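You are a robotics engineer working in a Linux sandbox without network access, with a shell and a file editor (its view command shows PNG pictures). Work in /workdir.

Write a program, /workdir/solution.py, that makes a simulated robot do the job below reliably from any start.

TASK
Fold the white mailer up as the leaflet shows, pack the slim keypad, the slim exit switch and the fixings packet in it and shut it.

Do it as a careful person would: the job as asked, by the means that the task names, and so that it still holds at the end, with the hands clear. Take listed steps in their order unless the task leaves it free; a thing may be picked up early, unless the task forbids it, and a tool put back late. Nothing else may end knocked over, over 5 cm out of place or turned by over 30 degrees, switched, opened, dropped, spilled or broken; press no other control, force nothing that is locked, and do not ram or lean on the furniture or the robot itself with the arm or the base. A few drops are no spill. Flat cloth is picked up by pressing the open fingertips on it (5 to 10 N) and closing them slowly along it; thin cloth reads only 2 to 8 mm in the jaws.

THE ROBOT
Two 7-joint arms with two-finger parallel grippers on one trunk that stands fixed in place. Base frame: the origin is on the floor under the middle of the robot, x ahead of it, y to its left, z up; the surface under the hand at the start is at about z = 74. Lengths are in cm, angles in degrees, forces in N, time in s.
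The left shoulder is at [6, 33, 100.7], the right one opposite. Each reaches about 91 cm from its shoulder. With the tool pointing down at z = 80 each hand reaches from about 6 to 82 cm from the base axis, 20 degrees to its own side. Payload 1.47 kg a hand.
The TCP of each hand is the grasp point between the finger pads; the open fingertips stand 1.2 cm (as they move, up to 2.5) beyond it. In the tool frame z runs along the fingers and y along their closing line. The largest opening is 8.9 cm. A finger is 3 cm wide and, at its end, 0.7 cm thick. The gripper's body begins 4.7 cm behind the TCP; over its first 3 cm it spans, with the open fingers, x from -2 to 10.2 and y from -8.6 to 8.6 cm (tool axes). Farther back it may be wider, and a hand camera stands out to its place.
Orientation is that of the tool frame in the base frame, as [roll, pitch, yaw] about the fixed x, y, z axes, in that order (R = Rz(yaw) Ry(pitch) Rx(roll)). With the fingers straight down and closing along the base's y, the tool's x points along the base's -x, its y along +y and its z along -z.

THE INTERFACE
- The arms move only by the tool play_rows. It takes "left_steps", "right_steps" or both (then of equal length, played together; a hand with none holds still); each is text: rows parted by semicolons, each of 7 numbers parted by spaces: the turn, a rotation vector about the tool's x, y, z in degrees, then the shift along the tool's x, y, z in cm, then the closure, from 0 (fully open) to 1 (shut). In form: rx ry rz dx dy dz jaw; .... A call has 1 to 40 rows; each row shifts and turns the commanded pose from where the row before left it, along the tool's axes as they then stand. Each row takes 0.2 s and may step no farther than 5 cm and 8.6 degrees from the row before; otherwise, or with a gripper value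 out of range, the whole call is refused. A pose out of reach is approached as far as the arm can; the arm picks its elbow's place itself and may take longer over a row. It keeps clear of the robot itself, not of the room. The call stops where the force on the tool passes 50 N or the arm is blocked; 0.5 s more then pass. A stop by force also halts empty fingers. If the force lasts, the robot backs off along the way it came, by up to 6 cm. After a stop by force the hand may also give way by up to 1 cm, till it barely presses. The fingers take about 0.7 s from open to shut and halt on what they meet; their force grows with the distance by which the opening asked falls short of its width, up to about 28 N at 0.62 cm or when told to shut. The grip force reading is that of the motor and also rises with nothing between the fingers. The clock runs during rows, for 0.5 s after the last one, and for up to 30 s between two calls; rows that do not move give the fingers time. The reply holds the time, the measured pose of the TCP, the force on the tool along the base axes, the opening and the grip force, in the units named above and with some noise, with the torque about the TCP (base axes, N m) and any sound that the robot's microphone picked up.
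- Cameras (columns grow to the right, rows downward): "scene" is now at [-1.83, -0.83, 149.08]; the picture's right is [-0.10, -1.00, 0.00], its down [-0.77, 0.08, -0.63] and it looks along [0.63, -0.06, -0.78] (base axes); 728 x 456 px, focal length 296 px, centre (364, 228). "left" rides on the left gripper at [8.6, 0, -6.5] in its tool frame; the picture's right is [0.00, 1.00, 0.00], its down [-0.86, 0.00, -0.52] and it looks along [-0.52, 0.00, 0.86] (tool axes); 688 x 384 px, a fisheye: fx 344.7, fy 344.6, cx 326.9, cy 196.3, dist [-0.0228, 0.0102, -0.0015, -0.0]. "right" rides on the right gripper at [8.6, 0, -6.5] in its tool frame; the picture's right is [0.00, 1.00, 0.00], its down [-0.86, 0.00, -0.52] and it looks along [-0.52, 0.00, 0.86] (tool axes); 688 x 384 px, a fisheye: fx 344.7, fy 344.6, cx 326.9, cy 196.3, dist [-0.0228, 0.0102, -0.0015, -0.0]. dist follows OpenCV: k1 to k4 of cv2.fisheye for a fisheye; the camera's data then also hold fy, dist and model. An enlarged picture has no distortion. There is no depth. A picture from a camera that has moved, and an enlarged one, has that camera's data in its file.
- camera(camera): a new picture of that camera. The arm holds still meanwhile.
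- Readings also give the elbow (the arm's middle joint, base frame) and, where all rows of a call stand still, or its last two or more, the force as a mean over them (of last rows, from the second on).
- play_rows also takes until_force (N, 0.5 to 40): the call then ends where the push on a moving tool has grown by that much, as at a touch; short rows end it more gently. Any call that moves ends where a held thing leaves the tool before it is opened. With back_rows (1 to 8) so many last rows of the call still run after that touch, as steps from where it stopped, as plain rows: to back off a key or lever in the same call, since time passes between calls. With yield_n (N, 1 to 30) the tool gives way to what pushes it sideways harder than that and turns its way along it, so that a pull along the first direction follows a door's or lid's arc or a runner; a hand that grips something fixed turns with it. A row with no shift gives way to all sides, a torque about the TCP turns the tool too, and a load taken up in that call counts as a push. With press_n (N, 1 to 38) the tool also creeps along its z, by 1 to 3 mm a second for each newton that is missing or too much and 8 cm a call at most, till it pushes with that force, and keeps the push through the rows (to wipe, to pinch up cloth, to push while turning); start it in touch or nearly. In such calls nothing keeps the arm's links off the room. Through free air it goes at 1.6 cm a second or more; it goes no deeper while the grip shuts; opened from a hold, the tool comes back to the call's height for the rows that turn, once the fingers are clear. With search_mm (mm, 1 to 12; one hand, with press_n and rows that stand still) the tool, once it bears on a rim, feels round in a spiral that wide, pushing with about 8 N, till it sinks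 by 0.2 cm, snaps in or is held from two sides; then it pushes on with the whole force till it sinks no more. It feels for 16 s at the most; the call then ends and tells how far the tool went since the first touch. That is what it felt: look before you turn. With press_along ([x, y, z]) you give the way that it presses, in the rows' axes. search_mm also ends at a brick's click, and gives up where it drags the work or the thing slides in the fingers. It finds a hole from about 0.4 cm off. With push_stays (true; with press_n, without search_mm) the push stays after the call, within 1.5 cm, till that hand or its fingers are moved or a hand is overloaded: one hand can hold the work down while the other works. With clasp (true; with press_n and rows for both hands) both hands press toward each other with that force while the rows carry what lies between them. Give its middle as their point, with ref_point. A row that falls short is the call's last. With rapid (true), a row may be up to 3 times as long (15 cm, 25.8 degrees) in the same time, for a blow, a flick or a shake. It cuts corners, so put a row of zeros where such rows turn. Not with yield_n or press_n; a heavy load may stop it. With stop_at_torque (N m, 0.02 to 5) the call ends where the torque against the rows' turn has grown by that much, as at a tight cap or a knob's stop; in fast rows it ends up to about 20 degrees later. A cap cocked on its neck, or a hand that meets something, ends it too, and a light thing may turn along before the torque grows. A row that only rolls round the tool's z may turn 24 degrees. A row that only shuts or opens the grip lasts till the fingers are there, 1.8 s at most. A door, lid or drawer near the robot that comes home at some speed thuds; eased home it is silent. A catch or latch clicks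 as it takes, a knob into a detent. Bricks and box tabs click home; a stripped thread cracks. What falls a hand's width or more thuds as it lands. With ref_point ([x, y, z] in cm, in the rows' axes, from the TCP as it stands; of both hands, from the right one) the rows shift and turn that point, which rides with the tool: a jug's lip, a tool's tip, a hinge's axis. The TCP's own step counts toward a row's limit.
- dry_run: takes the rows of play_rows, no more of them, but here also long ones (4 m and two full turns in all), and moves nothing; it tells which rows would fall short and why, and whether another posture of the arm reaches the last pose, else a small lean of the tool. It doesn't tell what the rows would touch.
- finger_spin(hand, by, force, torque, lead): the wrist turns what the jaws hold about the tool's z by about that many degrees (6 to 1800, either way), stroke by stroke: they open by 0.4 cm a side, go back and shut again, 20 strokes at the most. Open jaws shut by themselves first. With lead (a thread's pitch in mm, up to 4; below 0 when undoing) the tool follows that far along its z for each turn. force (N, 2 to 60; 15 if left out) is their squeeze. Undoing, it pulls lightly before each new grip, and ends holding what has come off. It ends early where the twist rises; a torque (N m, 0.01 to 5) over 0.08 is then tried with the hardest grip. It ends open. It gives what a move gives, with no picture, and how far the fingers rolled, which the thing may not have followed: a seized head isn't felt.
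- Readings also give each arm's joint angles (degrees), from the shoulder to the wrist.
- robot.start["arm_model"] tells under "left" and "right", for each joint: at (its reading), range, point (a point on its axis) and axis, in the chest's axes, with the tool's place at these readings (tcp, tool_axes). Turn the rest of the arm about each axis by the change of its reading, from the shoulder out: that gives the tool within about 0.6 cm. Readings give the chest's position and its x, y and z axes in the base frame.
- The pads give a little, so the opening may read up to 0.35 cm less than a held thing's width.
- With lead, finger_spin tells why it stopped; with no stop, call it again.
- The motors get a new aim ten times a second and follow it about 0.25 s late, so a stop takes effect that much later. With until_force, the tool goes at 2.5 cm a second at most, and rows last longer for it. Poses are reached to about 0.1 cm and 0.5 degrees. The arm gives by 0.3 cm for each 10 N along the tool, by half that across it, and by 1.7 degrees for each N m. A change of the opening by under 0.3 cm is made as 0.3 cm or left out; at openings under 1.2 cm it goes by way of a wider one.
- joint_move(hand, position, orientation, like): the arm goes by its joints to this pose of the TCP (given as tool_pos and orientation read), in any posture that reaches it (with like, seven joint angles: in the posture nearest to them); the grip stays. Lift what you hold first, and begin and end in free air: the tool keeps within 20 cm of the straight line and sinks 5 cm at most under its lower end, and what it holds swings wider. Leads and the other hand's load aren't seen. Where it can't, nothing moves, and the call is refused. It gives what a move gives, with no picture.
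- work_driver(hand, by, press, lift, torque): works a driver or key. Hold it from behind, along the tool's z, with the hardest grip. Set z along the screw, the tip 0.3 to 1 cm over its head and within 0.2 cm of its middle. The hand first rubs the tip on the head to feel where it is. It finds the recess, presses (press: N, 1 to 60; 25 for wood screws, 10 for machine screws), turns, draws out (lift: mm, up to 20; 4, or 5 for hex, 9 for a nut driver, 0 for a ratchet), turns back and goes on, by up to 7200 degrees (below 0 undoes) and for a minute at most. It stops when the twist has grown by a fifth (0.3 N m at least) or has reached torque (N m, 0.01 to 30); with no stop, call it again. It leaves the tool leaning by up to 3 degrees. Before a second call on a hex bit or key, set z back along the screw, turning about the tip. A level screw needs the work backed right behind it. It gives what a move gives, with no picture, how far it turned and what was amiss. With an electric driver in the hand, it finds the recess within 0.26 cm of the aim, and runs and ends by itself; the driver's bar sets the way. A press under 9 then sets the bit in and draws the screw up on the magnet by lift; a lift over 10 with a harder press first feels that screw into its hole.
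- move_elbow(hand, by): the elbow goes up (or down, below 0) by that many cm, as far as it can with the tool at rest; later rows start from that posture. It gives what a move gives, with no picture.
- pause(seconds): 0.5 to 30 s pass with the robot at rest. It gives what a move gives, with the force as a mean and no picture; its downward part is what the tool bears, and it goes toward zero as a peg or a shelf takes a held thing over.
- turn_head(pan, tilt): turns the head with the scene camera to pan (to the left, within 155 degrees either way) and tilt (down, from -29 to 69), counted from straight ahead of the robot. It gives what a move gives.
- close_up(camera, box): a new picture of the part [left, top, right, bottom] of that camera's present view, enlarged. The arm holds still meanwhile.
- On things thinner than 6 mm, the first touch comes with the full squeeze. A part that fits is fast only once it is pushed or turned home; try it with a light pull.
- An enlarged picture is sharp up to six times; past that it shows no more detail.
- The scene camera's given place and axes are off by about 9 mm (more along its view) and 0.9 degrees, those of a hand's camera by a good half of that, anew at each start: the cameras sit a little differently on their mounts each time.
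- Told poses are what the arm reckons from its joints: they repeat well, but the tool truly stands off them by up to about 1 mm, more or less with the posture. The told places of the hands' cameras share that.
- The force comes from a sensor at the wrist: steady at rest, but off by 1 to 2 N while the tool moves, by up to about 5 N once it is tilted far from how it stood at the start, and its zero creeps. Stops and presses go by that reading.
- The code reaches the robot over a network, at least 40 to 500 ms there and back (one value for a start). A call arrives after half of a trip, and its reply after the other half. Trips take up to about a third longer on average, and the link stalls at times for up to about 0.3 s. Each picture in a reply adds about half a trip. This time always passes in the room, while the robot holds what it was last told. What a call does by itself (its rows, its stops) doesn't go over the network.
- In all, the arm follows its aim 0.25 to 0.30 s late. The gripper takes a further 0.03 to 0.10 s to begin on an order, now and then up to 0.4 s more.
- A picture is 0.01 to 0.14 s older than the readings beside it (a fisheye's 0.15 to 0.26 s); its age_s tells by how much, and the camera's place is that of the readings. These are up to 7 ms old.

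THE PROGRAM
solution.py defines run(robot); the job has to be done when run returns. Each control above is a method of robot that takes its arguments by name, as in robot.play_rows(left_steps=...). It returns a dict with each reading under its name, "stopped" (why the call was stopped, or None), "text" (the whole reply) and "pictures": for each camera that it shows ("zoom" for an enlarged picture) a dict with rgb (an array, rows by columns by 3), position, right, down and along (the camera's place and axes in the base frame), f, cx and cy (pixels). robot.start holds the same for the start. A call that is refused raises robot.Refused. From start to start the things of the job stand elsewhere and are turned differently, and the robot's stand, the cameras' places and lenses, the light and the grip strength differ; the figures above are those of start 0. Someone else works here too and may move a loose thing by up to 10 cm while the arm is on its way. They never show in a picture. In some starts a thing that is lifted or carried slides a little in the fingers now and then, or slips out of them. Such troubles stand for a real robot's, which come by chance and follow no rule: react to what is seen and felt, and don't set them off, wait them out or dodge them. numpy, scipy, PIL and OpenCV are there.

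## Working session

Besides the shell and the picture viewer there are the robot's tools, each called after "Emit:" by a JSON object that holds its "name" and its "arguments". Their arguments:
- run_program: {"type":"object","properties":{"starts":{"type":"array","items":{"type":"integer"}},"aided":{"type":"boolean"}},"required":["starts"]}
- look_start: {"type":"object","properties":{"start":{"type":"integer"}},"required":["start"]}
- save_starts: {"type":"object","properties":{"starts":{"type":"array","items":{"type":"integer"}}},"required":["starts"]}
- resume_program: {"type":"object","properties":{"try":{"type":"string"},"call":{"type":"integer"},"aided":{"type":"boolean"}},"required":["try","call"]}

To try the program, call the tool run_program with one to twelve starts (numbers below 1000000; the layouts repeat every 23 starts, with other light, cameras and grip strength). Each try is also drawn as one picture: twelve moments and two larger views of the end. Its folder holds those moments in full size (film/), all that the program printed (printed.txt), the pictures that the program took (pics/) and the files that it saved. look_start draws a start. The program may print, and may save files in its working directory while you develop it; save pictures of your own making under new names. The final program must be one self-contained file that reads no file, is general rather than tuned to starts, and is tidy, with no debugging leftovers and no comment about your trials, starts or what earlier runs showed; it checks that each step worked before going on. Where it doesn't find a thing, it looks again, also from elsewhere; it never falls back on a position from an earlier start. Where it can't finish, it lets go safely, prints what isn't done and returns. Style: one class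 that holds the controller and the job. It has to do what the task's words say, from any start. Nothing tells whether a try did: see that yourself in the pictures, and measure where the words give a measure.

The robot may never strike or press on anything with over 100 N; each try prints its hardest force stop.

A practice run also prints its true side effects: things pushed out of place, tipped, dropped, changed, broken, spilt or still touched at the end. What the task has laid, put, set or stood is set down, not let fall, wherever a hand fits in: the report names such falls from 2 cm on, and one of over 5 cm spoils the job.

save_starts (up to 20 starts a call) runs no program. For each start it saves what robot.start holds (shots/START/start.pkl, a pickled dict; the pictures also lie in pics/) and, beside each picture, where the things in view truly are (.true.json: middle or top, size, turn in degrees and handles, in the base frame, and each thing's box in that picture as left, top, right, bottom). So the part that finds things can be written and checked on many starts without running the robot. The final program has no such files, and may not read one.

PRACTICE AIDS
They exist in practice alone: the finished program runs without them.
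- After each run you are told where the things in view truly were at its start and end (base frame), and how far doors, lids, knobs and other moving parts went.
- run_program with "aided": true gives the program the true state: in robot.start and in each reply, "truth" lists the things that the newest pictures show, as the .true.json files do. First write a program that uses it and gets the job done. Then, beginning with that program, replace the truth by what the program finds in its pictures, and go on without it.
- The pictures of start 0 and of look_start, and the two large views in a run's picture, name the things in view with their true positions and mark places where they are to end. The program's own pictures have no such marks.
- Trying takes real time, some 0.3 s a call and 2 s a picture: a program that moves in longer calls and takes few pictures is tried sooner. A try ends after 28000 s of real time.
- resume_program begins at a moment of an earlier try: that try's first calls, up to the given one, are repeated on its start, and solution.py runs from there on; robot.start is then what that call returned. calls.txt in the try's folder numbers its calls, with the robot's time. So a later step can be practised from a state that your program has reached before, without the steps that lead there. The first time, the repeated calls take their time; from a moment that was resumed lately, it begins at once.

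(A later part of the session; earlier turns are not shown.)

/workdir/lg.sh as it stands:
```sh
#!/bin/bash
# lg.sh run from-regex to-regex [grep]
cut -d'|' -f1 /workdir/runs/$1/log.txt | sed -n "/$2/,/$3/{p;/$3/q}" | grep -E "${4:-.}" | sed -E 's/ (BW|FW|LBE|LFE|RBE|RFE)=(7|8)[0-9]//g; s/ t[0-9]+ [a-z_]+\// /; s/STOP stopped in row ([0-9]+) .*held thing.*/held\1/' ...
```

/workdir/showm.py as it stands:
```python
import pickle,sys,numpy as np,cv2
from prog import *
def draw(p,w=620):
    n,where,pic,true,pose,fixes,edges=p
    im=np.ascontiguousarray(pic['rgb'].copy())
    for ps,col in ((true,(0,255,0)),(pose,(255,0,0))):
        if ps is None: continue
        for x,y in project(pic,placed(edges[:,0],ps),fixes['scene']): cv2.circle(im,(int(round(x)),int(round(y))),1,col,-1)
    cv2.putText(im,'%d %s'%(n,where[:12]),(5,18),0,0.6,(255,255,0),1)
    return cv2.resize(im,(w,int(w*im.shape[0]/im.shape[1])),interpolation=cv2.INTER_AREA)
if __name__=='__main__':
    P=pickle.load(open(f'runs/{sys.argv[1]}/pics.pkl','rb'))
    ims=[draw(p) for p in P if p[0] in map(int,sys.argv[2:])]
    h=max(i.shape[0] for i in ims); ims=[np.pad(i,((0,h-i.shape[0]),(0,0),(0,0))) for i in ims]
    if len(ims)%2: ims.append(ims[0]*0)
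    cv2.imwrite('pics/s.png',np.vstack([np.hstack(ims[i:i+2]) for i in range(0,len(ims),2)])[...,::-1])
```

```bash
cd /workdir; sed -n 335,600p prog.py
```

```text
    def opening(self, hand):
        return self.now[hand + '_width']

    def wait(self, seconds):
        self.take(self.robot.pause(seconds=seconds))

    # ------------------------------------------------------------ motion

    def at(self, point, z, x, width=0.0, pad=None):
        """A waypoint with the fingertips' middle, or the tip of the pad on the side `pad`, at a point of the mailer's frame."""
        frame = axes(z, x)
        offset = frame[:, 2] * tip_length(width)
        if pad is not None:
            offset = offset + frame[:, 1] * np.sign(frame[:, 1] @ pad) * width / 2
        return placed(point - offset, self.pose), turn_z(self.pose[2]) @ frame, width

    def moved(self, waypoint, by):
        return waypoint[0] + turn_z(self.pose[2]) @ by, *waypoint[1:]

    def here(self, hand, by=(0, 0, 0), width=None):
        return self.moved((*self.tool(hand), self.width[hand] if width is None else width), by)

    def subdivide(self, paths, step, turn):
        """Equally many poses for each hand, none farther from the one before than a step and a turn."""
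        last = {hand: self.here(hand) for hand in paths}
        poses = {hand: [] for hand in paths}
        for i in range(max(map(len, paths.values()))):
            goal = {hand: path[min(i, len(path) - 1)] for hand, path in paths.items()}
            ends = {hand: (split(hand, last[hand][1]), split(hand, goal[hand][1])) for hand in paths}
            size = max(max(np.linalg.norm(goal[hand][0] - last[hand][0]) / step,
                           np.degrees(np.linalg.norm((b - a)[:3]) + abs(b - a)[3]) / turn) for hand, (a, b) in ends.items())
            for t in np.linspace(0, 1, max(1, int(np.ceil(size - 1e-6))) + 1)[1:]:
                for hand, (a, b) in ends.items():
                    point, width = ((1 - t) * last[hand][k] + t * goal[hand][k] for k in (0, 2))
                    poses[hand].append((point, join(a + t * (b - a)), width))
            last = goal
        return poses

    def rows(self, hand, poses):
        point, frame = self.tool(hand)
        rows = []
        for goal, turned, width in poses:
            row = *Rot.from_matrix(frame.T @ turned).as_rotvec(degrees=True), *(goal - point) @ frame, np.clip(1 - width / OPEN, 0, 1)
            rows.append(' '.join('%.4f' % number for number in row))
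            point, frame = goal, turned
        return ';'.join(rows)

    def move_both(self, paths, step=4.0, turn=8.0, **options):
        """Plays paths of waypoints; True if a touch that was asked for ended them."""
        while all(paths.values()):
            poses = self.subdivide(paths, step, turn)
            reply = self.take(self.robot.play_rows(**{hand + '_steps': self.rows(hand, poses[hand][:40]) for hand in poses}, **options))
            stop = reply['stopped'] or ''
            row = re.search(r'row (\d+)', stop)
            done = min(int(row.group(1)) if row else 40, 40, *map(len, poses.values()))
            self.width.update({hand: poses[hand][max(done, 1) - 1][2] for hand in poses})
            if 'out of reach' in reply['text']:
                raise Setback('a pose is out of reach')
            if 'as much as was asked' in stop:
                return True
            if stop and 'held thing' not in stop:
                raise Setback(stop)
            if self.carrier and self.now[self.carrier + '_grasp_force'] < 3:
                self.carrier = None
                raise Setback('the thing has slipped from the fingers')
            paths = {hand: path[done:] for hand, path in poses.items()}
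        return False

    def move(self, hand, *path, **options):
        return self.move_both({hand: list(path)}, **options)

    def shift(self, hand, by, **options):
        return self.move(hand, self.here(hand, by), **options)

    def touch(self, hand, depth=2.0, force=3.0):
        if not self.shift(hand, DOWN * depth, step=0.25, until_force=force):
            raise Setback('the hand met nothing')

    def along(self, hand, direction):
        return [float(c) for c in turn_z(self.pose[2]) @ unit(direction) @ self.tool(hand)[1]]

    def press(self, hand, force, direction=DOWN, rows=3, **options):
        self.move(hand, *[self.here(hand)] * rows, press_n=force, press_along=self.along(hand, direction), **options)

    def ease_off(self, *hands):
        """Lifts hands that bear on something, so that the next rows start from where they truly are."""
        low = [hand for hand in hands if self.tip(hand)[2] < 1.5 or np.linalg.norm(self.force(hand)) > 8]
        if low:
            self.move_both({hand: [self.here(hand, 2 * Z)] for hand in low}, step=1.5)

    def transfer(self, goals, height):
        """Up to a height over the table, across and down; the last of the way gently."""
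        self.ease_off(*goals)
        level = TABLE + height + 2.4
        paths = {}
        for hand, (goal, frame, width) in goals.items():
            point, *rest = self.here(hand)
            paths[hand] = [(vec(*point[:2], max(level, point[2])), *rest)]
            paths[hand] += [(vec(*goal[:2], min(max(level, goal[2]), goal[2] + rise)), frame, width) for rise in (50, 3, 1.4, 0.5, 0)]
        self.move_both(paths)

    def aside(self, *hands, height=12):
        self.transfer({hand: over_table((34, -52 * SIDE[hand]), 25, 180, OPEN) for hand in hands}, height)

    def settle_posture(self, *hands):
        """Brings arms that stand aside into the posture from which the folding goes within all joints' ranges."""
        for hand in hands:
            with suppress(Setback):
                self.transfer({hand: over_table((44, -34 * SIDE[hand]), 26, 180, OPEN)}, 26)
            self.take(self.robot.joint_move(hand=hand, position=[46, -32 * SIDE[hand], 101], orientation=[180, 0, 180],
                                            like=[-50, 30, 70, 120, -30, 70, -140]))

    # ------------------------------------------------------------ looking

    def zoom(self, points):
        """An enlarged picture of the scene camera that holds the given points."""
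        pixels = project(self.scene, np.asarray(points, float), self.fixes['scene'])
        size = self.scene['rgb'].shape[1::-1]
        box = np.clip([pixels.min(0), pixels.max(0)], 0, size).astype(int)
        return self.robot.close_up(camera='scene', box=box.ravel().tolist())['pictures']['zoom']

    def hand_picture(self, hand):
        self.wait(0.5)
        return self.robot.camera(camera=hand)['pictures'][hand]

    def table_view(self, picture, height):
        """A plan of the table, with the mask `top` of its surface."""
        view = plan_view(picture, self.fixes['scene'], (15, -75), (105, 80), height, 0.35)
        count, labels, stats, _ = cv2.connectedComponentsWithStats(cv2.morphologyEx(view['lit_wood'], cv2.MORPH_OPEN, np.ones((5, 5))).astype(np.uint8))
        large = np.isin(labels, [i for i in range(1, count) if stats[i, cv2.CC_STAT_AREA] * 0.35 ** 2 > 250])
        if not large.any():
            raise Setback('the table is not in view')
        hull = cv2.convexHull(np.argwhere(large).astype(np.int32))[:, 0]
        return dict(view, top=filled(large.shape, [hull]))

    def table_picture(self):
        self.aside('left', 'right')
        return self.zoom([(x, y, TABLE) for x in (24, 102) for y in (-66, 66)])

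    def mailer_picture(self):
        return self.zoom(placed([(u, v, 0) for u in (-26, 26) for v in (-14, 31)], self.pose))

    def find_item(self, picture, name):
        """A thing's place and direction from a picture of the table, or else from the hands' cameras."""
        view = self.table_view(picture, 0.8)
        seen = match_item(view, name, range(0, 180, 6), cv2.erode(view['top'], np.ones((5, 5))))
        for hand, x, y in [(hand, x, -y * SIDE[hand]) for hand in SIDE for x, y in ((48, 42), (58, 20))]:
            if seen:
                return seen
            self.transfer({hand: over_table((x, y), 28, 180, OPEN)}, 28)
            near = plan_view(self.hand_picture(hand), self.fixes[hand], (x - 16, y - 28), (x + 32, y + 28), 0.8, 0.35, last_row=235)
            seen = match_item(near, name, range(0, 180, 6))
            self.aside(hand)
        if not seen:
            raise Setback('the %s is nowhere to be seen' % name)
        return seen

    def survey_blank(self, picture):
        """Finds the flat mailer, and its place at the table's front edge, where the front wall overhangs."""
        guess = match_blank(plan_view(picture, self.fixes['scene'], (15, -60), (105, 65), 0.2, 0.5))
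        self.pose, self.fixes, found = align('scene', picture, BLANK_EDGES, guess, self.fixes, () if self.calibrated else ['scene'])
        if len(found[0]) < 0.5 * len(BLANK_EDGES):
            raise Setback('the mailer is not seen clearly')
        view = self.table_view(picture, 0)
        near = abs(view['grid'][0, :, 1] - BENCH_Y) < 20
        self.bench = vec(np.median(view['grid'][view['top'][:, near].argmax(0), 0, 0]) + 7.2, BENCH_Y, -90)
        return view, found

    def calibrate(self):
        """Finds the mounting errors of the three cameras from views of the flat mailer."""
        picture = self.table_picture()
        views = [('scene', picture, self.survey_blank(picture)[1])]
        for hand, side in SIDE.items():
            for u, v, heading in ((9, -6, 180), (-7, -6, 180), (3, 16, 0), (12, 6, -75 * side)):
                self.move(hand, over_table(placed((u * side, v, 0), self.pose), 23, heading, OPEN))
                picture = self.hand_picture(hand)
                middle = placed((*PIVOT, 0), self.pose)
                guess = match_blank(plan_view(picture, self.fixes[hand], middle - 36, middle + 36, 0.2, 0.5))
                views.append((hand, picture, align(hand, picture, BLANK_EDGES, guess, self.fixes, [hand])[2]))
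            self.aside(hand)
        pose, fixes = adjust(views, self.pose, self.fixes, list(self.fixes), 0.5)
        for camera, picture, found in views:
            if len(found[0]) < 100 or np.median(abs(misses(picture, fixes[camera], found, pose))) > 0.3:
                raise Setback('the views of the mailer disagree')
        self.pose, self.fixes, self.calibrated = pose, fixes, True

    def wood_share(self, picture, points):
        return colours(picture, self.fixes['scene'], placed(points, self.pose).reshape(1, -1, 3))['wood'].mean()

    def measure(self):
        """Follows the mailer by those of its edges that the arms leave in view; gives the picture."""
        picture = self.mailer_picture()
        pose, _, (edges, *_) = align('scene', picture, self.edges, self.pose, self.fixes)
        point, run = edges[:, 0], edges[:, 2]
        grip = np.c_[run[:, 1], -run[:, 0], -np.sum(run[:, :2] * point[:, :2], 1) / 10]
        if np.linalg.eigvalsh(grip.T @ grip)[0] > 4:
            self.pose = pose
        if self.wood_share(picture, self.edges[:, 0] - 0.5 * self.edges[:, 1]) > 0.15:
            raise Setback('the mailer has moved')
        return picture

    def sees(self, edges):
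        """Whether the mailer shows these edges where they belong."""
        picture = self.measure()
        return len(find_edges(picture, self.fixes['scene'], edges, self.pose, 0.35)[0]) > 0.4 * len(edges)

    def is_packed(self, picture, name):
        colour, area = MARKS[name]
        inside = colours(picture, self.fixes['scene'], placed(lattice((-9, -3), (9, 6), 0.2, 1.9), self.pose))
        return inside[colour].sum() * 0.2 ** 2 > area

    def anchor(self, hand):
        """A hand that has shut on a side of the box tells where that side is."""
        self.pose[:2] = placed((self.tip(hand)[0] - 10 * SIDE[hand], 0, 0), self.pose)[:2]

    # ------------------------------------------------------------ the three things

    def plan_grasp(self, hand, place, angle, width):
        """The most upright grasp (heading, pitch, roll) that the arm reaches, and the height to look from."""
        middle = 150 * SIDE[hand]
        square = min((angle, angle + 180), key=lambda a: abs(wrap(a - middle)))
        tilts = sorted(((pitch - 8 + 3 * abs(roll) + abs(skew), turn + skew, pitch, roll) for turn in (square, square + 180)
                        for pitch in range(8, 33, 4) for roll in (0, -5, 5, -10, 10) for skew in (0, -12, 12, -24, 24)), key=lambda t: t[0])
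        for _, heading, pitch, roll in tilts:
            if abs(wrap(heading - 85 * SIDE[hand])) < 110 and stretch(hand, over_table(place, 9, heading, width, pitch, roll)) < 1:
                return heading, pitch, roll
        raise Setback('a thing lies out of reach')

    def grasp_height(self, name, pitch, roll):
        return 0.25 + 1.5 * sind(pitch) + (ITEMS[name][0] / 2 + 2) * abs(sind(roll))

    def pick(self, name):
        """Takes a thing by its long sides; gives the hand and the grasp's tilt."""
        width = ITEMS[name][0]
        seen = self.find_item(self.table_picture(), name)
        hand = 'left' if seen[0][1] > BENCH_Y + 5 else 'right'
        for _ in range(4):
            heading, *tilt = self.plan_grasp(hand, *seen, width)
            self.transfer({hand: over_table(seen[0], 9, heading, width + 3, *tilt)}, 12)
            view = plan_view(self.hand_picture(hand), self.fixes[hand], seen[0] - 16, seen[0] + 16, 0.8, 0.14, last_row=262)
            aimed, seen = seen, match_item(view, name, range(0, 180, 2))
            if not seen:
                raise Setback('the %s is not where it was seen' % name)
            if np.linalg.norm(seen[0] - aimed[0]) < 2.5 and abs(sind(seen[1] - aimed[1])) < 0.35:
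                break
        heading, *tilt = self.plan_grasp(hand, *seen, width)
        point, frame, _ = over_table(seen[0], self.grasp_height(name, *tilt), heading, width, *tilt)
        self.move(hand, (point + 4 * Z, frame, width + 3), (point + 2.5 * Z, frame, width + 3))
        if self.move(hand, (point, frame, width + 3), step=0.5, until_force=5):
            raise Setback('the fingers came down on the %s' % name)
        self.move(hand, *[(point, frame, width - 0.5)] * 5)
        if abs(self.opening(hand) - width) > 0.4 or self.now[hand + '_grasp_force'] < 6:
            raise Setback('the %s is not in the fingers' % name)
        self.carrier, self.origin = hand, (name, (point, frame, self.width[hand]))
        self.shift(hand, 3 * Z, step=1)
        return hand, tilt

    def set_down(self, hand, name, waypoint):
        """Lowers a held thing from a little above a waypoint until it rests, and lets it go."""
        self.move(hand, self.moved(waypoint, 0.7 * Z), step=1.0)
        self.touch(hand, 1.6)
        self.let_go(hand, name, 2)

    def let_go(self, hand, name, clearance):
        self.carrier = None
        width = ITEMS[name][0] + clearance
```

```bash
cd /workdir; sed -n 600,812p prog.py
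```

```text
        width = ITEMS[name][0] + clearance
        self.move(hand, *[self.here(hand, width=width)] * 3, self.here(hand, 3 * Z, width), step=1)

    def room(self, view):
        """For each cell of a plan, its distance from all that the mailer and the hands will sweep."""
        areas = [OUTLINE @ turn_z(self.pose[2])[:2, :2].T + self.pose[:2] + t * self.pivot_error() for t in np.linspace(0, 1, 8)]
        areas += [(rectangle(*size) + (0, v)) @ turn_z(-90)[:2, :2].T + self.bench[:2] for size, v in (((51, 56), 13), ((71, 10), 0))]
        swept = filled(view['top'].shape, [(area - view['grid'][0, 0]) / view['cell'] for area in areas])
        return cv2.distanceTransform(1 - swept, cv2.DIST_L2, 5) * view['cell']

    def clear_table(self):
        """Sets aside one thing that lies in the way or far off; False if there is none."""
        picture = self.table_picture()
        view, _ = self.survey_blank(picture)
        room, grid = self.room(view), view['grid']
        for name in ITEMS:
            seen = self.find_item(picture, name)
            hand = 'left' if seen[0][1] > BENCH_Y + 5 else 'right'
            away = np.linalg.norm(grid - seen[0], axis=-1)
            reach = np.linalg.norm(grid - (6, -33 * SIDE[hand]), axis=-1)
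            if room.flat[away.argmin()] > 4.5 and reach.flat[away.argmin()] < 68:
                continue
            bare = cv2.morphologyEx(np.maximum(view['wood'], away < 6).astype(np.uint8), cv2.MORPH_CLOSE, np.ones((3, 3))) * view['top']
            free = cv2.distanceTransform(bare, cv2.DIST_L2, 5) * view['cell']
            merit = np.minimum(np.minimum(free, room), 7.5) - 0.01 * away - 100 * ((reach > 65) | ((grid[..., 1] - BENCH_Y) * SIDE[hand] > 0))
            spot = grid[np.unravel_index(merit.argmax(), merit.shape)]
            hand, tilt = self.pick(name)
            goal = over_table(spot, self.grasp_height(name, *tilt), 180, self.width[hand], *tilt)
            self.move(hand, self.moved(goal, 3 * Z), step=3)
            self.set_down(hand, name, goal)
            return True
        return False

    def offset_in_hand(self, hand, name):
        """How far a thing held over the wood sits behind the fingers' middle, from where its front end is seen."""
        u, v, height = self.tip(hand)
        front = v - ITEMS[name][1] / 2
        strip = lattice((u - 1.2, front - 2), (u + 1.2, front + 2), 0.05, height - 0.45)
        wood = colours(self.hand_picture(hand), self.fixes[hand], placed(strip, self.pose))['wood'].mean(0) > 0.8
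        offset = 0.05 * np.cumsum(2 * wood - 1).argmax() - 2
        if abs(offset) > 1.7:
            raise Setback('the %s has slid in the fingers' % name)
        return offset

    def pack(self, name, u):
        """Sets a thing down in the box, lengthwise from front to back."""
        self.aside('left', 'right')
        if self.is_packed(self.measure(), name):
            return
        if u == 0:
            self.spread('right')
        hand, tilt = self.pick(name)
        side, width = SIDE[hand], self.width[hand]

        def spot(u, v, rise):
            return over_table(placed((u, v, 0), self.pose), self.grasp_height(name, *tilt) + rise, self.pose[2] - 90, width, *tilt)
        self.move(hand, spot(30 * side, 3, 3), spot(21 * side, 3, 3), step=3)
        self.measure()
        v = 0.3 - self.offset_in_hand(hand, name)
        self.move(hand, spot(21 * side, v, 3), spot(20 * side, v, 7.2), spot(u, v, 7.2), spot(u, v, 7.2), step=2.5)
        if not self.move(hand, spot(u, v, -0.7), step=0.4, until_force=3.5) or self.tip(hand)[2] > 3.2:
            raise Setback('the %s does not go in' % name)
        self.let_go(hand, name, 0.7)
        self.aside(hand)
        if not self.is_packed(self.measure(), name):
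            raise Setback('the %s is not in the box' % name)

    def spread(self, hand):
        """Parts the two things in the box with the backs of the fingers, to make room for the third."""
        def spot(height, width):
            return self.at((0, 0.3, height), lean(V, 8), -V, width)
        self.transfer({hand: spot(3.5, 0)}, 9)
        self.move(hand, spot(1.1, 0), step=0.4, until_force=4)
        height = self.tip(hand)[2] + 0.1
        self.move(hand, *[spot(height, width) for width in (*np.linspace(0.4, 6.3, 15), 6.3, 6.3, 6.3, 5)], spot(3.5, 5))

    # ------------------------------------------------------------ bringing the blank to the table's edge

    def pivot_error(self):
        return (placed((*PIVOT, 0), self.bench) - placed((*PIVOT, 0), self.pose))[:2]

    def slide_blank(self):
        """One stroke of sliding and turning the blank under the fingertips; False if it lies in place."""
        self.survey_blank(self.table_picture())
        shift, turn = self.pivot_error(), wrap(self.bench[2] - self.pose[2])
        if np.linalg.norm(shift) < 1.3 and abs(turn) < 3:
            return False
        pivot, turn = placed((*PIVOT, 0), self.pose)[:2], np.clip(turn, -64, 64)

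        def fingers(hand, centre, angle, radius=13):
            return over_table(centre - SIDE[hand] * radius * turn_z(angle)[:2, 1], 1.0, 180 + angle / 2, 6)
        strokes = {hand: [fingers(hand, pivot, -turn / 2)] + [fingers(hand, pivot + shift, a) for a in np.linspace(-turn, turn, 9) / 2] for hand in SIDE}
        if max(stretch(hand, self.moved(strokes[hand][0], 5 * Z)) for hand in SIDE) > 1:
            hand = 'left' if pivot[1] > 0 else 'right'
            strokes = {hand: [fingers(hand, centre, 0, 0) for centre in (pivot, pivot + shift)]}
        self.transfer({hand: stroke[0] for hand, stroke in strokes.items()}, 6)
        for hand in strokes:
            self.touch(hand)
        self.move_both({hand: [self.here(hand)] * 3 for hand in strokes}, press_n=12)
        self.move_both({hand: [(vec(*point[:2], self.tool(hand)[0][2]), *rest) for point, *rest in stroke[1:]] for hand, stroke in strokes.items()},
                       step=0.8, press_n=12)
        self.move_both({hand: [self.here(hand, 4 * Z)] for hand in strokes})
        return True

    # ------------------------------------------------------------ folding

    def hold_flat(self, hand, point, z, x, width=OPEN, force=32, height=5):
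        """Presses the fingertips on a flat part of the mailer and leaves them so."""
        self.transfer({hand: self.at((*point, height), z, x, width)}, height)
        self.measure()
        self.transfer({hand: self.at((*point, 1.0), z, x, width)}, 0)
        self.touch(hand)
        self.press(hand, force, push_stays=True)

    def hold_base(self, hand):
        self.hold_flat(hand, (8.5 * SIDE[hand], 2), DOWN, -V, 7, 37, 8)

    def pinch(self, hand, v, height):
        """Shuts the fingers on what stands along the hand's side of the base; gives its thickness."""
        def spot(height, width):
            return self.at((10 * SIDE[hand], v, height), DOWN, -V, width)
        self.transfer({hand: spot(8.5, 4.5)}, 8.5)
        if self.move(hand, spot(4.5, 4.5), step=0.5, until_force=6):
            raise Setback('a side of the box is in the way')
        self.move(hand, spot(height, 4.5), spot(height, 3), spot(height, 1.5), *[spot(height, 0)] * 4, step=1.5)
        return self.opening(hand)

    def hold_side(self, hand):
        """Pinches the ears or the finished wall of a side and draws them down, which squares the box and holds it."""
        if not 0.15 < self.pinch(hand, 0, 1.6) < 1.4:
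            raise Setback('the %s side is not in the fingers' % hand)
        self.touch(hand, force=8)
        self.press(hand, 26, rows=10, push_stays=True)

    def hold_rim(self, hand):
        """Presses the box down by the top of a side wall, leaning out of the lid's way."""
        out = U * SIDE[hand]

        def spot(u, height):
            return self.at(out * u + (0, -1.8, height), lean(-out, 26), out, 6)
        self.move(hand, spot(24, 14))
        self.measure()
        self.move(hand, spot(13, 9.5), step=3)
        self.move(hand, spot(11.1, 6.8), step=1)
        self.touch(hand)
        if abs(self.tip(hand)[2] - 5.8) > 0.6:
            raise Setback('the hand has missed the rim')
        self.press(hand, 25, push_stays=True)

    def back_off(self, hand, distance=9):
        """Opens shut fingers and draws them back along their length."""
        width = max(self.width[hand], 4.5)
        point, frame = self.tool(hand)
        self.move(hand, *[(point + 0.4 * Z, frame, width)] * 3, (point + Z - distance * frame[:, 2], frame, width), step=2)

    def swing(self, hand, out, length, start, end, force):
        """Takes the edge of a panel along its arc, pressing it towards its crease."""
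        arc = [self.here(hand, (out * (cosd(a) - cosd(start)) + Z * (sind(a) - sind(start))) * length) for a in np.linspace(start, end, 4)[1:]]
        slope = start / 2 + end / 4
        self.move(hand, *arc, step=0.3, press_n=force, press_along=self.along(hand, -out * cosd(slope) - Z * sind(slope)))

    def lift_edge(self, hand, crease, out, length, x, force, height, dwell):
        """Raises the free edge of a panel that lies on the table, on the pad of one open finger."""
        outside = self.at(vec(*crease, 0.7) + out * (length + 0.8), lean(-out, 3), x, OPEN, out)
        self.transfer({hand: outside}, height)
        self.touch(hand, force=2.5)
        self.press(hand, force - 1, -out, rows=10)
        self.swing(hand, out, length, 0, 20, force)
        self.swing(hand, out, length, 20, 46, force)
        self.wait(dwell)
        self.shift(hand, out * 2.2 - Z * 1.2, step=1.0)
        return outside

    def raise_back(self):
        """Stands the tuck flap up, pinches it and leads the lid and the back wall over the base and back."""
        def carry(angle):
            return self.at(vec(5.5, 6.15, 3.3) + (V * cosd(angle) + Z * sind(angle)) * (18.1 + 0.1 * sind(angle)), DOWN, U)

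        def check():
            if not 0.15 < self.opening('right') < 0.7:
                raise Setback('the tuck flap is not in the fingers')
        self.transfer({'right': self.at((8, 24, 4), DOWN, U, OPEN)}, 12)
        self.hold_flat('left', (-2, 12.5), lean(U, 12), -U)
        self.measure()
        self.move('right', self.lift_edge('right', (5.5, 24.23), V, 5.5, U, 11, 2, 0.5), step=1.0)
        self.press('right', 7, -V, rows=8)
        self.swing('right', V, 5.5, 25, 45, 8)
        self.swing('right', V, 5.5, 45, 62, 8)
        self.move('right', self.at((5.5, 24.33, 3.6), DOWN, U, OPEN, V), step=0.5)
        self.move('right', *[self.at((5.5, 24.33, 3.3), DOWN, U, width, V) for width in np.linspace(OPEN, 0, 10)], carry(0), carry(0))
        check()
        self.edges = np.r_[SIDE_EDGES, FRONT_EDGES]
        self.hold_flat('left', (-18.7, 0), lean(U, 10), -U, height=3)
        self.measure()
        self.move('right', *[carry(angle) for angle in (*range(6, 137, 10), 143)], step=1.5)
        self.wait(20)
        check()
        self.move('right', *[carry(angle) for angle in range(135, 84, -10)], step=1.5)
        self.move('right', *[self.here('right', width=5)] * 3, self.here('right', 5 * Z, 5))
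        self.transfer({'left': self.at((-18, -6, 10), DOWN, -V)}, 8)
        self.move('right', self.at((24, 8, 26), DOWN, U, 7), self.at((24, -4, 14), DOWN, -V, 7))

    def raise_front(self):
        """Takes the overhanging front wall from below and leads it over the base and back."""
        def spot(angle):
            tilt = 22 * np.clip((130 - angle) / 60, 0, 1)
            z, radial = lean(V, tilt), -V * cosd(angle) + Z * sind(angle)
            if angle < 90 - tilt:
                edge = radial * 6.05 + z * np.interp(angle, (-12, 50), (3.0, 1.2))
            else:
                edge = radial * np.interp(angle, (70, 130), (4.85, 4.5))
            edge = edge + vec(-6, -6.15, 0.1) - 0.1 * (V * sind(angle) + Z * cosd(angle))
            return self.at(edge - 1.5 * (V * cosd(tilt) + Z * sind(tilt)), z, -V)
```

```bash
cd /workdir; python3 showm.py 043_start1 243 252 271 278 309 && echo ok; ./lg.sh 043_start1 'STEP raising the right' 'STEP raising the left'
```

```text
ok
STEP raising the right side @ 228
   SEE raise_side:867 measure  err u 0.10 v -0.17 yaw 0.1
230 transfer:434 R[19.6 -0.1 0.8] F[0.0 0.9 0.3] w8.87 g0 M 44.0 -8.1 -89.3 
231 touch:410 R[19.6 -0.1 0.3] F[0.2 0.9 0.1] w8.87 g0 M 44.0 -8.1 -89.3 
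232 press:417 R[18.5 -0.2 0.2] F[7.4 -0.6 0.9] w8.87 g1 M 44.0 -8.1 -89.3 
233 swing:759 R[18.2 -0.1 2.5] F[6.2 0.2 1.2] w8.87 g1 M 44.0 -8.1 -89.3 RIW=9 RWT=9 
234 swing:759 R[16.6 -0.1 4.9] F[4.2 0.4 1.8] w8.87 g1 M 44.0 -8.1 -89.2 RIW=24 RWT=23 
235 wait:339 L[-8.3 1.9 0.2] F[-6.7 -6.1 34.9] w7.68 g18 R[16.6 -0.1 4.9] F[4.2 0.4 1.8] w8.87 g0 M 44.0 -8.1 -89.2 RIW=24 RWT=23 
236 lift_edge:770 R[18.6 -0.1 3.5] F[0.0 0.7 0.0] w8.87 g0 M 44.0 -8.1 -89.3 RIW=9 RWT=9 
237 t613 raise_side:870 R[21.2 -0.2 4.2] F[0.2 1.1 -0.8] w8.87 g0 M 44.0 -8.1 -89.2 RIW=9 RWT=9 
238 t615 raise_side:871 R[17.8 -0.1 4.1] F[0.5 1.2 -0.5] w8.87 g0 M 44.0 -8.1 -89.3 RIW=10 RWT=10 
239 t621 raise_side:872 R[7.3 -0.2 12.9] F[1.3 0.9 0.7] w8.87 g0 M 44.0 -8.1 -89.2 RIW=17 ROW=80 RWT=18 
240 wait:339 L[-8.3 1.9 0.2] F[-6.6 -5.7 34.8] w7.68 g18 R[7.3 -0.3 13.0] F[1.3 1.8 0.2] w8.87 g0 M 44.0 -8.1 -89.2 RIW=16 ROW=82 RWT=16 
241 t629 raise_side:874 R[22.2 -0.1 9.3] F[0.5 1.3 -0.6] w8.87 g0 M 44.0 -8.1 -89.2 RIW=10 ROW=44 RWT=10 
242 t630 raise_side:875 R[26.1 3.0 9.4] F[0.0 1.3 -0.7] w8.87 g0 M 44.0 -8.1 -89.2 RIW=10 RWT=10 
   SEE raise_side:876 measure  err u 0.20 v -0.12 yaw 0.1
   WOOD raise_side:876 1.00
STEP rolling the right side in @ 243
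244 back_off:753 L[-8.6 1.8 3.4] F[0.6 0.8 -0.1] w6.95 g0 M 44.0 -8.1 -89.2 RIW=10 RWT=10 held6
245 back_off:753 L[-8.1 1.9 10.0] F[0.6 0.8 -0.2] w6.95 g0 M 44.0 -8.1 -89.3 RIW=10 RWT=10 
246 transfer:434 L[-9.8 -0.2 8.5] F[0.9 0.4 0.3] w4.44 g0 M 44.0 -8.1 -89.2 RIW=10 RWT=10 
247 pinch:722 L[-9.8 -0.2 4.5] F[0.8 0.5 0.3] w4.44 g0 M 44.0 -8.1 -89.2 RIW=10 RWT=10 
248 pinch:724 L[-10.0 -0.1 1.7] F[0.5 0.4 2.6] w0.32 g25 M 44.0 -8.3 -89.1 RIW=10 RWT=10 
249 touch:410 L[-9.9 -0.1 1.6] F[0.8 0.7 0.2] w0.32 g25 M 44.0 -8.2 -89.0 RIW=10 RWT=10 
250 press:417 L[-9.8 -0.0 0.3] F[-8.3 -4.8 26.4] w0.32 g25 M 44.0 -8.3 -89.1 RIW=10 RWT=10 
251 t648 roll_side:895 R[27.0 -0.1 5.5] F[0.5 1.2 -0.2] w2.75 g0 M 44.0 -8.3 -89.1 RIW=10 RWT=10 
   SEE roll_side:896 measure  err u 0.16 v -0.09 yaw 0.1
   SEE roll_side:897 anchor  err u 0.17 v -0.09 yaw 0.1
253 t650 roll_side:899 R[18.2 -0.2 5.5] F[0.5 1.5 -0.4] w2.75 g0 M 44.0 -8.3 -89.1 RIW=10 ROW=44 RWT=10 
254 t652 roll_side:900 R[12.4 -0.0 6.7] F[1.3 1.8 -0.3] w2.75 g0 M 44.0 -8.3 -89.1 RIW=10 ROW=82 RWT=11 
255 t659 roll_side:901 R[8.7 0.0 4.3] F[6.2 -1.5 11.7] w4.79 g8 M 44.0 -8.3 -89.1 RIW=25 RWT=70 
256 t662 roll_side:902 R[9.0 0.0 0.9] F[11.6 1.8 15.1] w4.91 g12 M 44.1 -8.3 -89.2 RIW=64 RWT=70 
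257 t666 roll_side:903 R[9.1 0.0 0.8] F[-2.1 5.1 7.9] w4.85 g13 M 44.0 -8.4 -89.6 RIW=65 ROW=87 RWT=77 
RETREAT Setback('the side has not rolled in')
258 back_off:753 R[9.1 -0.2 1.0] F[0.7 1.5 3.0] w4.96 g2 M 44.0 -8.4 -89.8 RIW=56 ROW=86 RWT=78 held3
259 back_off:753 R[9.3 0.0 10.7] F[0.5 0.9 -0.1] w4.44 g0 M 44.0 -8.4 -89.6 RIW=35 ROW=51 RWT=44 
260 back_off:753 L[-9.7 -0.2 9.1] F[0.8 0.6 0.0] w4.49 g0 M 43.9 -8.1 -89.8 RIW=35 ROW=51 RWT=44 
261 rise:1040 R[9.6 0.1 26.0] F[0.4 1.1 -0.1] w4.44 g0 M 43.9 -8.1 -90.0 
262 rise:1040 L[-9.7 -0.2 26.0] F[0.5 0.5 -0.1] w4.49 g0 M 43.9 -8.1 -90.0 RIW=35 ROW=51 RWT=44 
263 transfer:434 R[25.8 0.1 26.1] F[0.4 0.8 0.1] w8.84 g0 M 43.9 -8.1 -90.0 RIW=35 ROW=51 RWT=44 
264 settle_posture:444 R[23.9 2.1 25.7] F[0.5 1.1 -0.2] w8.84 g0 M 43.9 -8.1 -90.0 RIW=35 ROW=51 RWT=44 
265 transfer:434 L[-42.1 0.2 26.1] F[0.6 0.7 0.3] w8.87 g0 M 43.9 -8.1 -89.6 RIW=35 ROW=51 RWT=44 
266 settle_posture:444 L[-40.1 2.3 25.9] F[0.5 0.6 0.4] w8.87 g0 M 43.9 -8.1 -89.6 RIW=35 ROW=51 RWT=44 
267 transfer:434 R[43.8 -10.1 24.9] F[0.3 0.8 -0.2] w8.84 g0 M 43.9 -8.1 -89.7 RIW=35 ROW=51 RWT=44 
268 transfer:434 L[-60.1 -9.9 25.1] F[0.9 0.6 0.2] w8.87 g0 M 43.9 -8.1 -90.0 RIW=35 ROW=51 RWT=44 
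269 transfer:434 L[-60.1 -9.9 25.0] F[0.7 0.4 0.3] w8.87 g0 R[43.9 -9.9 25.0] F[0.3 0.8 -0.2] w8.84 g0 M 43.9 -8.1 -90.0 RIW=35 ROW=51 RWT=44 
   SEE find_again:1049 measure  err u 0.17 v -0.12 yaw 0.3
272 transfer:434 L[-9.8 -0.3 8.4] F[0.7 0.6 0.3] w4.56 g0 M 43.9 -8.1 -90.0 
273 pinch:722 L[-9.9 -0.1 4.4] F[0.8 0.5 0.2] w4.56 g0 M 43.9 -8.1 -90.0 
274 pinch:724 L[-10.0 -0.2 1.7] F[0.6 0.4 0.3] w0.32 g25 M 43.9 -8.3 -90.0 
275 touch:410 L[-9.9 -0.2 1.6] F[0.3 0.5 0.5] w0.32 g25 M 43.9 -8.2 -90.0 
276 press:417 L[-9.9 -0.2 0.4] F[-8.2 -5.8 26.0] w0.32 g24 M 43.9 -8.3 -90.0  
277 t717 roll_side:895 R[26.9 -0.1 5.4] F[0.3 0.9 -0.6] w2.81 g0 M 43.9 -8.3 -89.6 RIW=35 RWT=43 
   SEE roll_side:896 measure  err u 0.22 v -0.11 yaw 0.2
   SEE roll_side:897 anchor  err u 0.12 v -0.11 yaw 0.2
279 t720 roll_side:899 R[18.2 -0.1 5.5] F[0.6 1.4 -0.6] w2.81 g0 M 43.9 -8.4 -89.6 RIW=35 ROW=50 RWT=43 
280 t722 roll_side:900 R[12.2 -0.1 6.7] F[0.7 1.7 -0.7] w2.81 g0 M 43.9 -8.4 -89.6 RIW=35 ROW=62 RWT=45 
281 t728 roll_side:901 R[8.6 -0.0 3.9] F[2.5 0.7 3.3] w4.44 g2 M 43.9 -8.4 -89.6 LBE=93 RIW=70 ROW=87 RWT=59 
282 t731 roll_side:902 R[8.4 -0.1 0.6] F[3.2 2.6 2.3] w4.17 g2 M 43.9 -8.4 -89.5 LBE=93 RIW=85 RWT=61 
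283 t734 roll_side:903 R[9.8 -0.1 0.5] F[3.3 1.7 -0.2] w1.39 g2 M 43.9 -8.4 -89.6 LBE=93 LFE=93 RIW=112 RWT=63 
284 t738 roll_side:907 R[10.0 -0.2 0.7] F[3.0 1.2 -0.4] w0.95 g18 M 44.0 -8.4 -89.6 LBE=93 RIW=115 RWT=65 
285 t743 roll_side:908 R[9.9 -0.3 7.2] F[0.2 0.7 0.0] w0.00 g21 M 44.0 -8.4 -89.5 RIW=105 RLW=-2 RWT=65 
286 touch:410 R[9.9 -0.3 6.7] F[0.4 0.7 -0.3] w0.00 g21 M 44.0 -8.4 -89.5 RIW=102 RLW=-2 RWT=65 
287 press:417 R[9.8 -0.2 6.6] F[1.7 -1.8 11.3] w0.00 g22 M 44.0 -8.4 -89.4 RIW=95 RWT=69 
288 press:417 R[9.8 -0.2 6.5] F[5.7 -5.7 24.8] w0.00 g22 M 44.0 -8.4 -89.5 RWT=72 
289 t749 roll_side:912 R[10.0 -0.2 8.3] F[1.0 0.7 -0.3] w0.00 g22 M 44.0 -8.4 -89.5 RWT=71 
290 transfer:434 R[10.0 -0.2 8.5] F[0.2 0.9 -0.3] w4.52 g0 M 44.0 -8.4 -89.5 RWT=69 
291 pinch:722 R[10.0 -0.1 4.5] F[-0.1 0.8 -0.3] w4.52 g0 M 44.0 -8.4 -89.5 RWT=66 
292 pinch:724 R[10.1 -0.2 0.6] F[1.5 -0.1 -0.2] w0.92 g28 M 44.0 -8.4 -89.5 RIW=114 RWT=66 
293 t760 roll_side:907 R[10.1 -0.2 0.6] F[2.7 1.8 -0.1] w0.92 g18 M 44.0 -8.4 -89.5 RIW=113 RWT=66 
294 t765 roll_side:908 R[9.9 -0.3 7.2] F[0.1 0.9 -0.2] w0.00 g20 M 44.1 -8.4 -89.4 RIW=103 RWT=66 
295 touch:410 R[9.9 -0.3 6.6] F[0.4 1.0 -0.1] w0.00 g20 M 44.1 -8.4 -89.4 RIW=101 RWT=66 
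296 press:417 R[9.9 -0.3 6.5] F[1.2 -1.6 11.2] w0.00 g20 M 44.1 -8.4 -89.4 RIW=94 RWT=70 
297 press:417 R[9.8 -0.3 6.5] F[6.4 -6.9 29.2] w0.00 g20 M 44.1 -8.4 -89.4 RIW=87 RWT=74 
298 t772 roll_side:912 R[9.9 -0.3 8.1] F[-0.1 0.8 -0.1] w0.00 g20 M 44.1 -8.4 -89.4 RIW=87 RWT=73 
299 transfer:434 R[10.0 -0.3 8.5] F[0.1 0.9 -0.1] w4.52 g0 M 44.1 -8.4 -89.4 RIW=87 RWT=70 
300 pinch:722 R[10.0 -0.3 4.5] F[0.2 0.9 -0.2] w4.52 g0 M 44.1 -8.4 -89.4 RIW=87 RWT=68 
301 pinch:724 R[10.0 -0.3 0.6] F[1.5 -0.5 0.0] w0.92 g28 M 44.1 -8.5 -89.4 RIW=113 RWT=67 
302 t782 roll_side:907 R[10.0 -0.3 0.6] F[2.8 1.1 0.1] w0.92 g20 M 44.1 -8.5 -89.4 RIW=113 RWT=67 
303 t788 roll_side:908 R[9.7 -0.4 7.2] F[0.2 1.3 0.3] w0.00 g22 M 44.1 -8.5 -89.4 RIW=102 RWT=67 
304 touch:410 R[9.8 -0.4 6.7] F[0.7 0.9 0.1] w0.00 g23 M 44.1 -8.5 -89.4 RIW=99 RWT=66 
305 press:417 R[9.7 -0.4 6.6] F[2.9 -1.4 11.4] w0.00 g22 M 44.1 -8.5 -89.4 RWT=71 
306 press:417 R[9.7 -0.4 6.5] F[7.9 -7.9 33.8] w0.00 g23 M 44.1 -8.5 -89.4 RIW=87 RWT=74 
307 t794 roll_side:912 R[9.7 -0.4 7.9] F[0.2 1.6 -0.6] w0.00 g23 M 44.1 -8.5 -89.4 RIW=87 RWT=73 
308 t796 roll_side:916 R[24.0 -0.3 14.1] F[0.6 0.8 -0.4] w4.00 g0 M 44.1 -8.5 -89.4 RWT=70 
   SEE roll_side/sees:538 measure  err u 0.13 v -0.10 yaw 0.1
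STEP raising the left side @ 309
```

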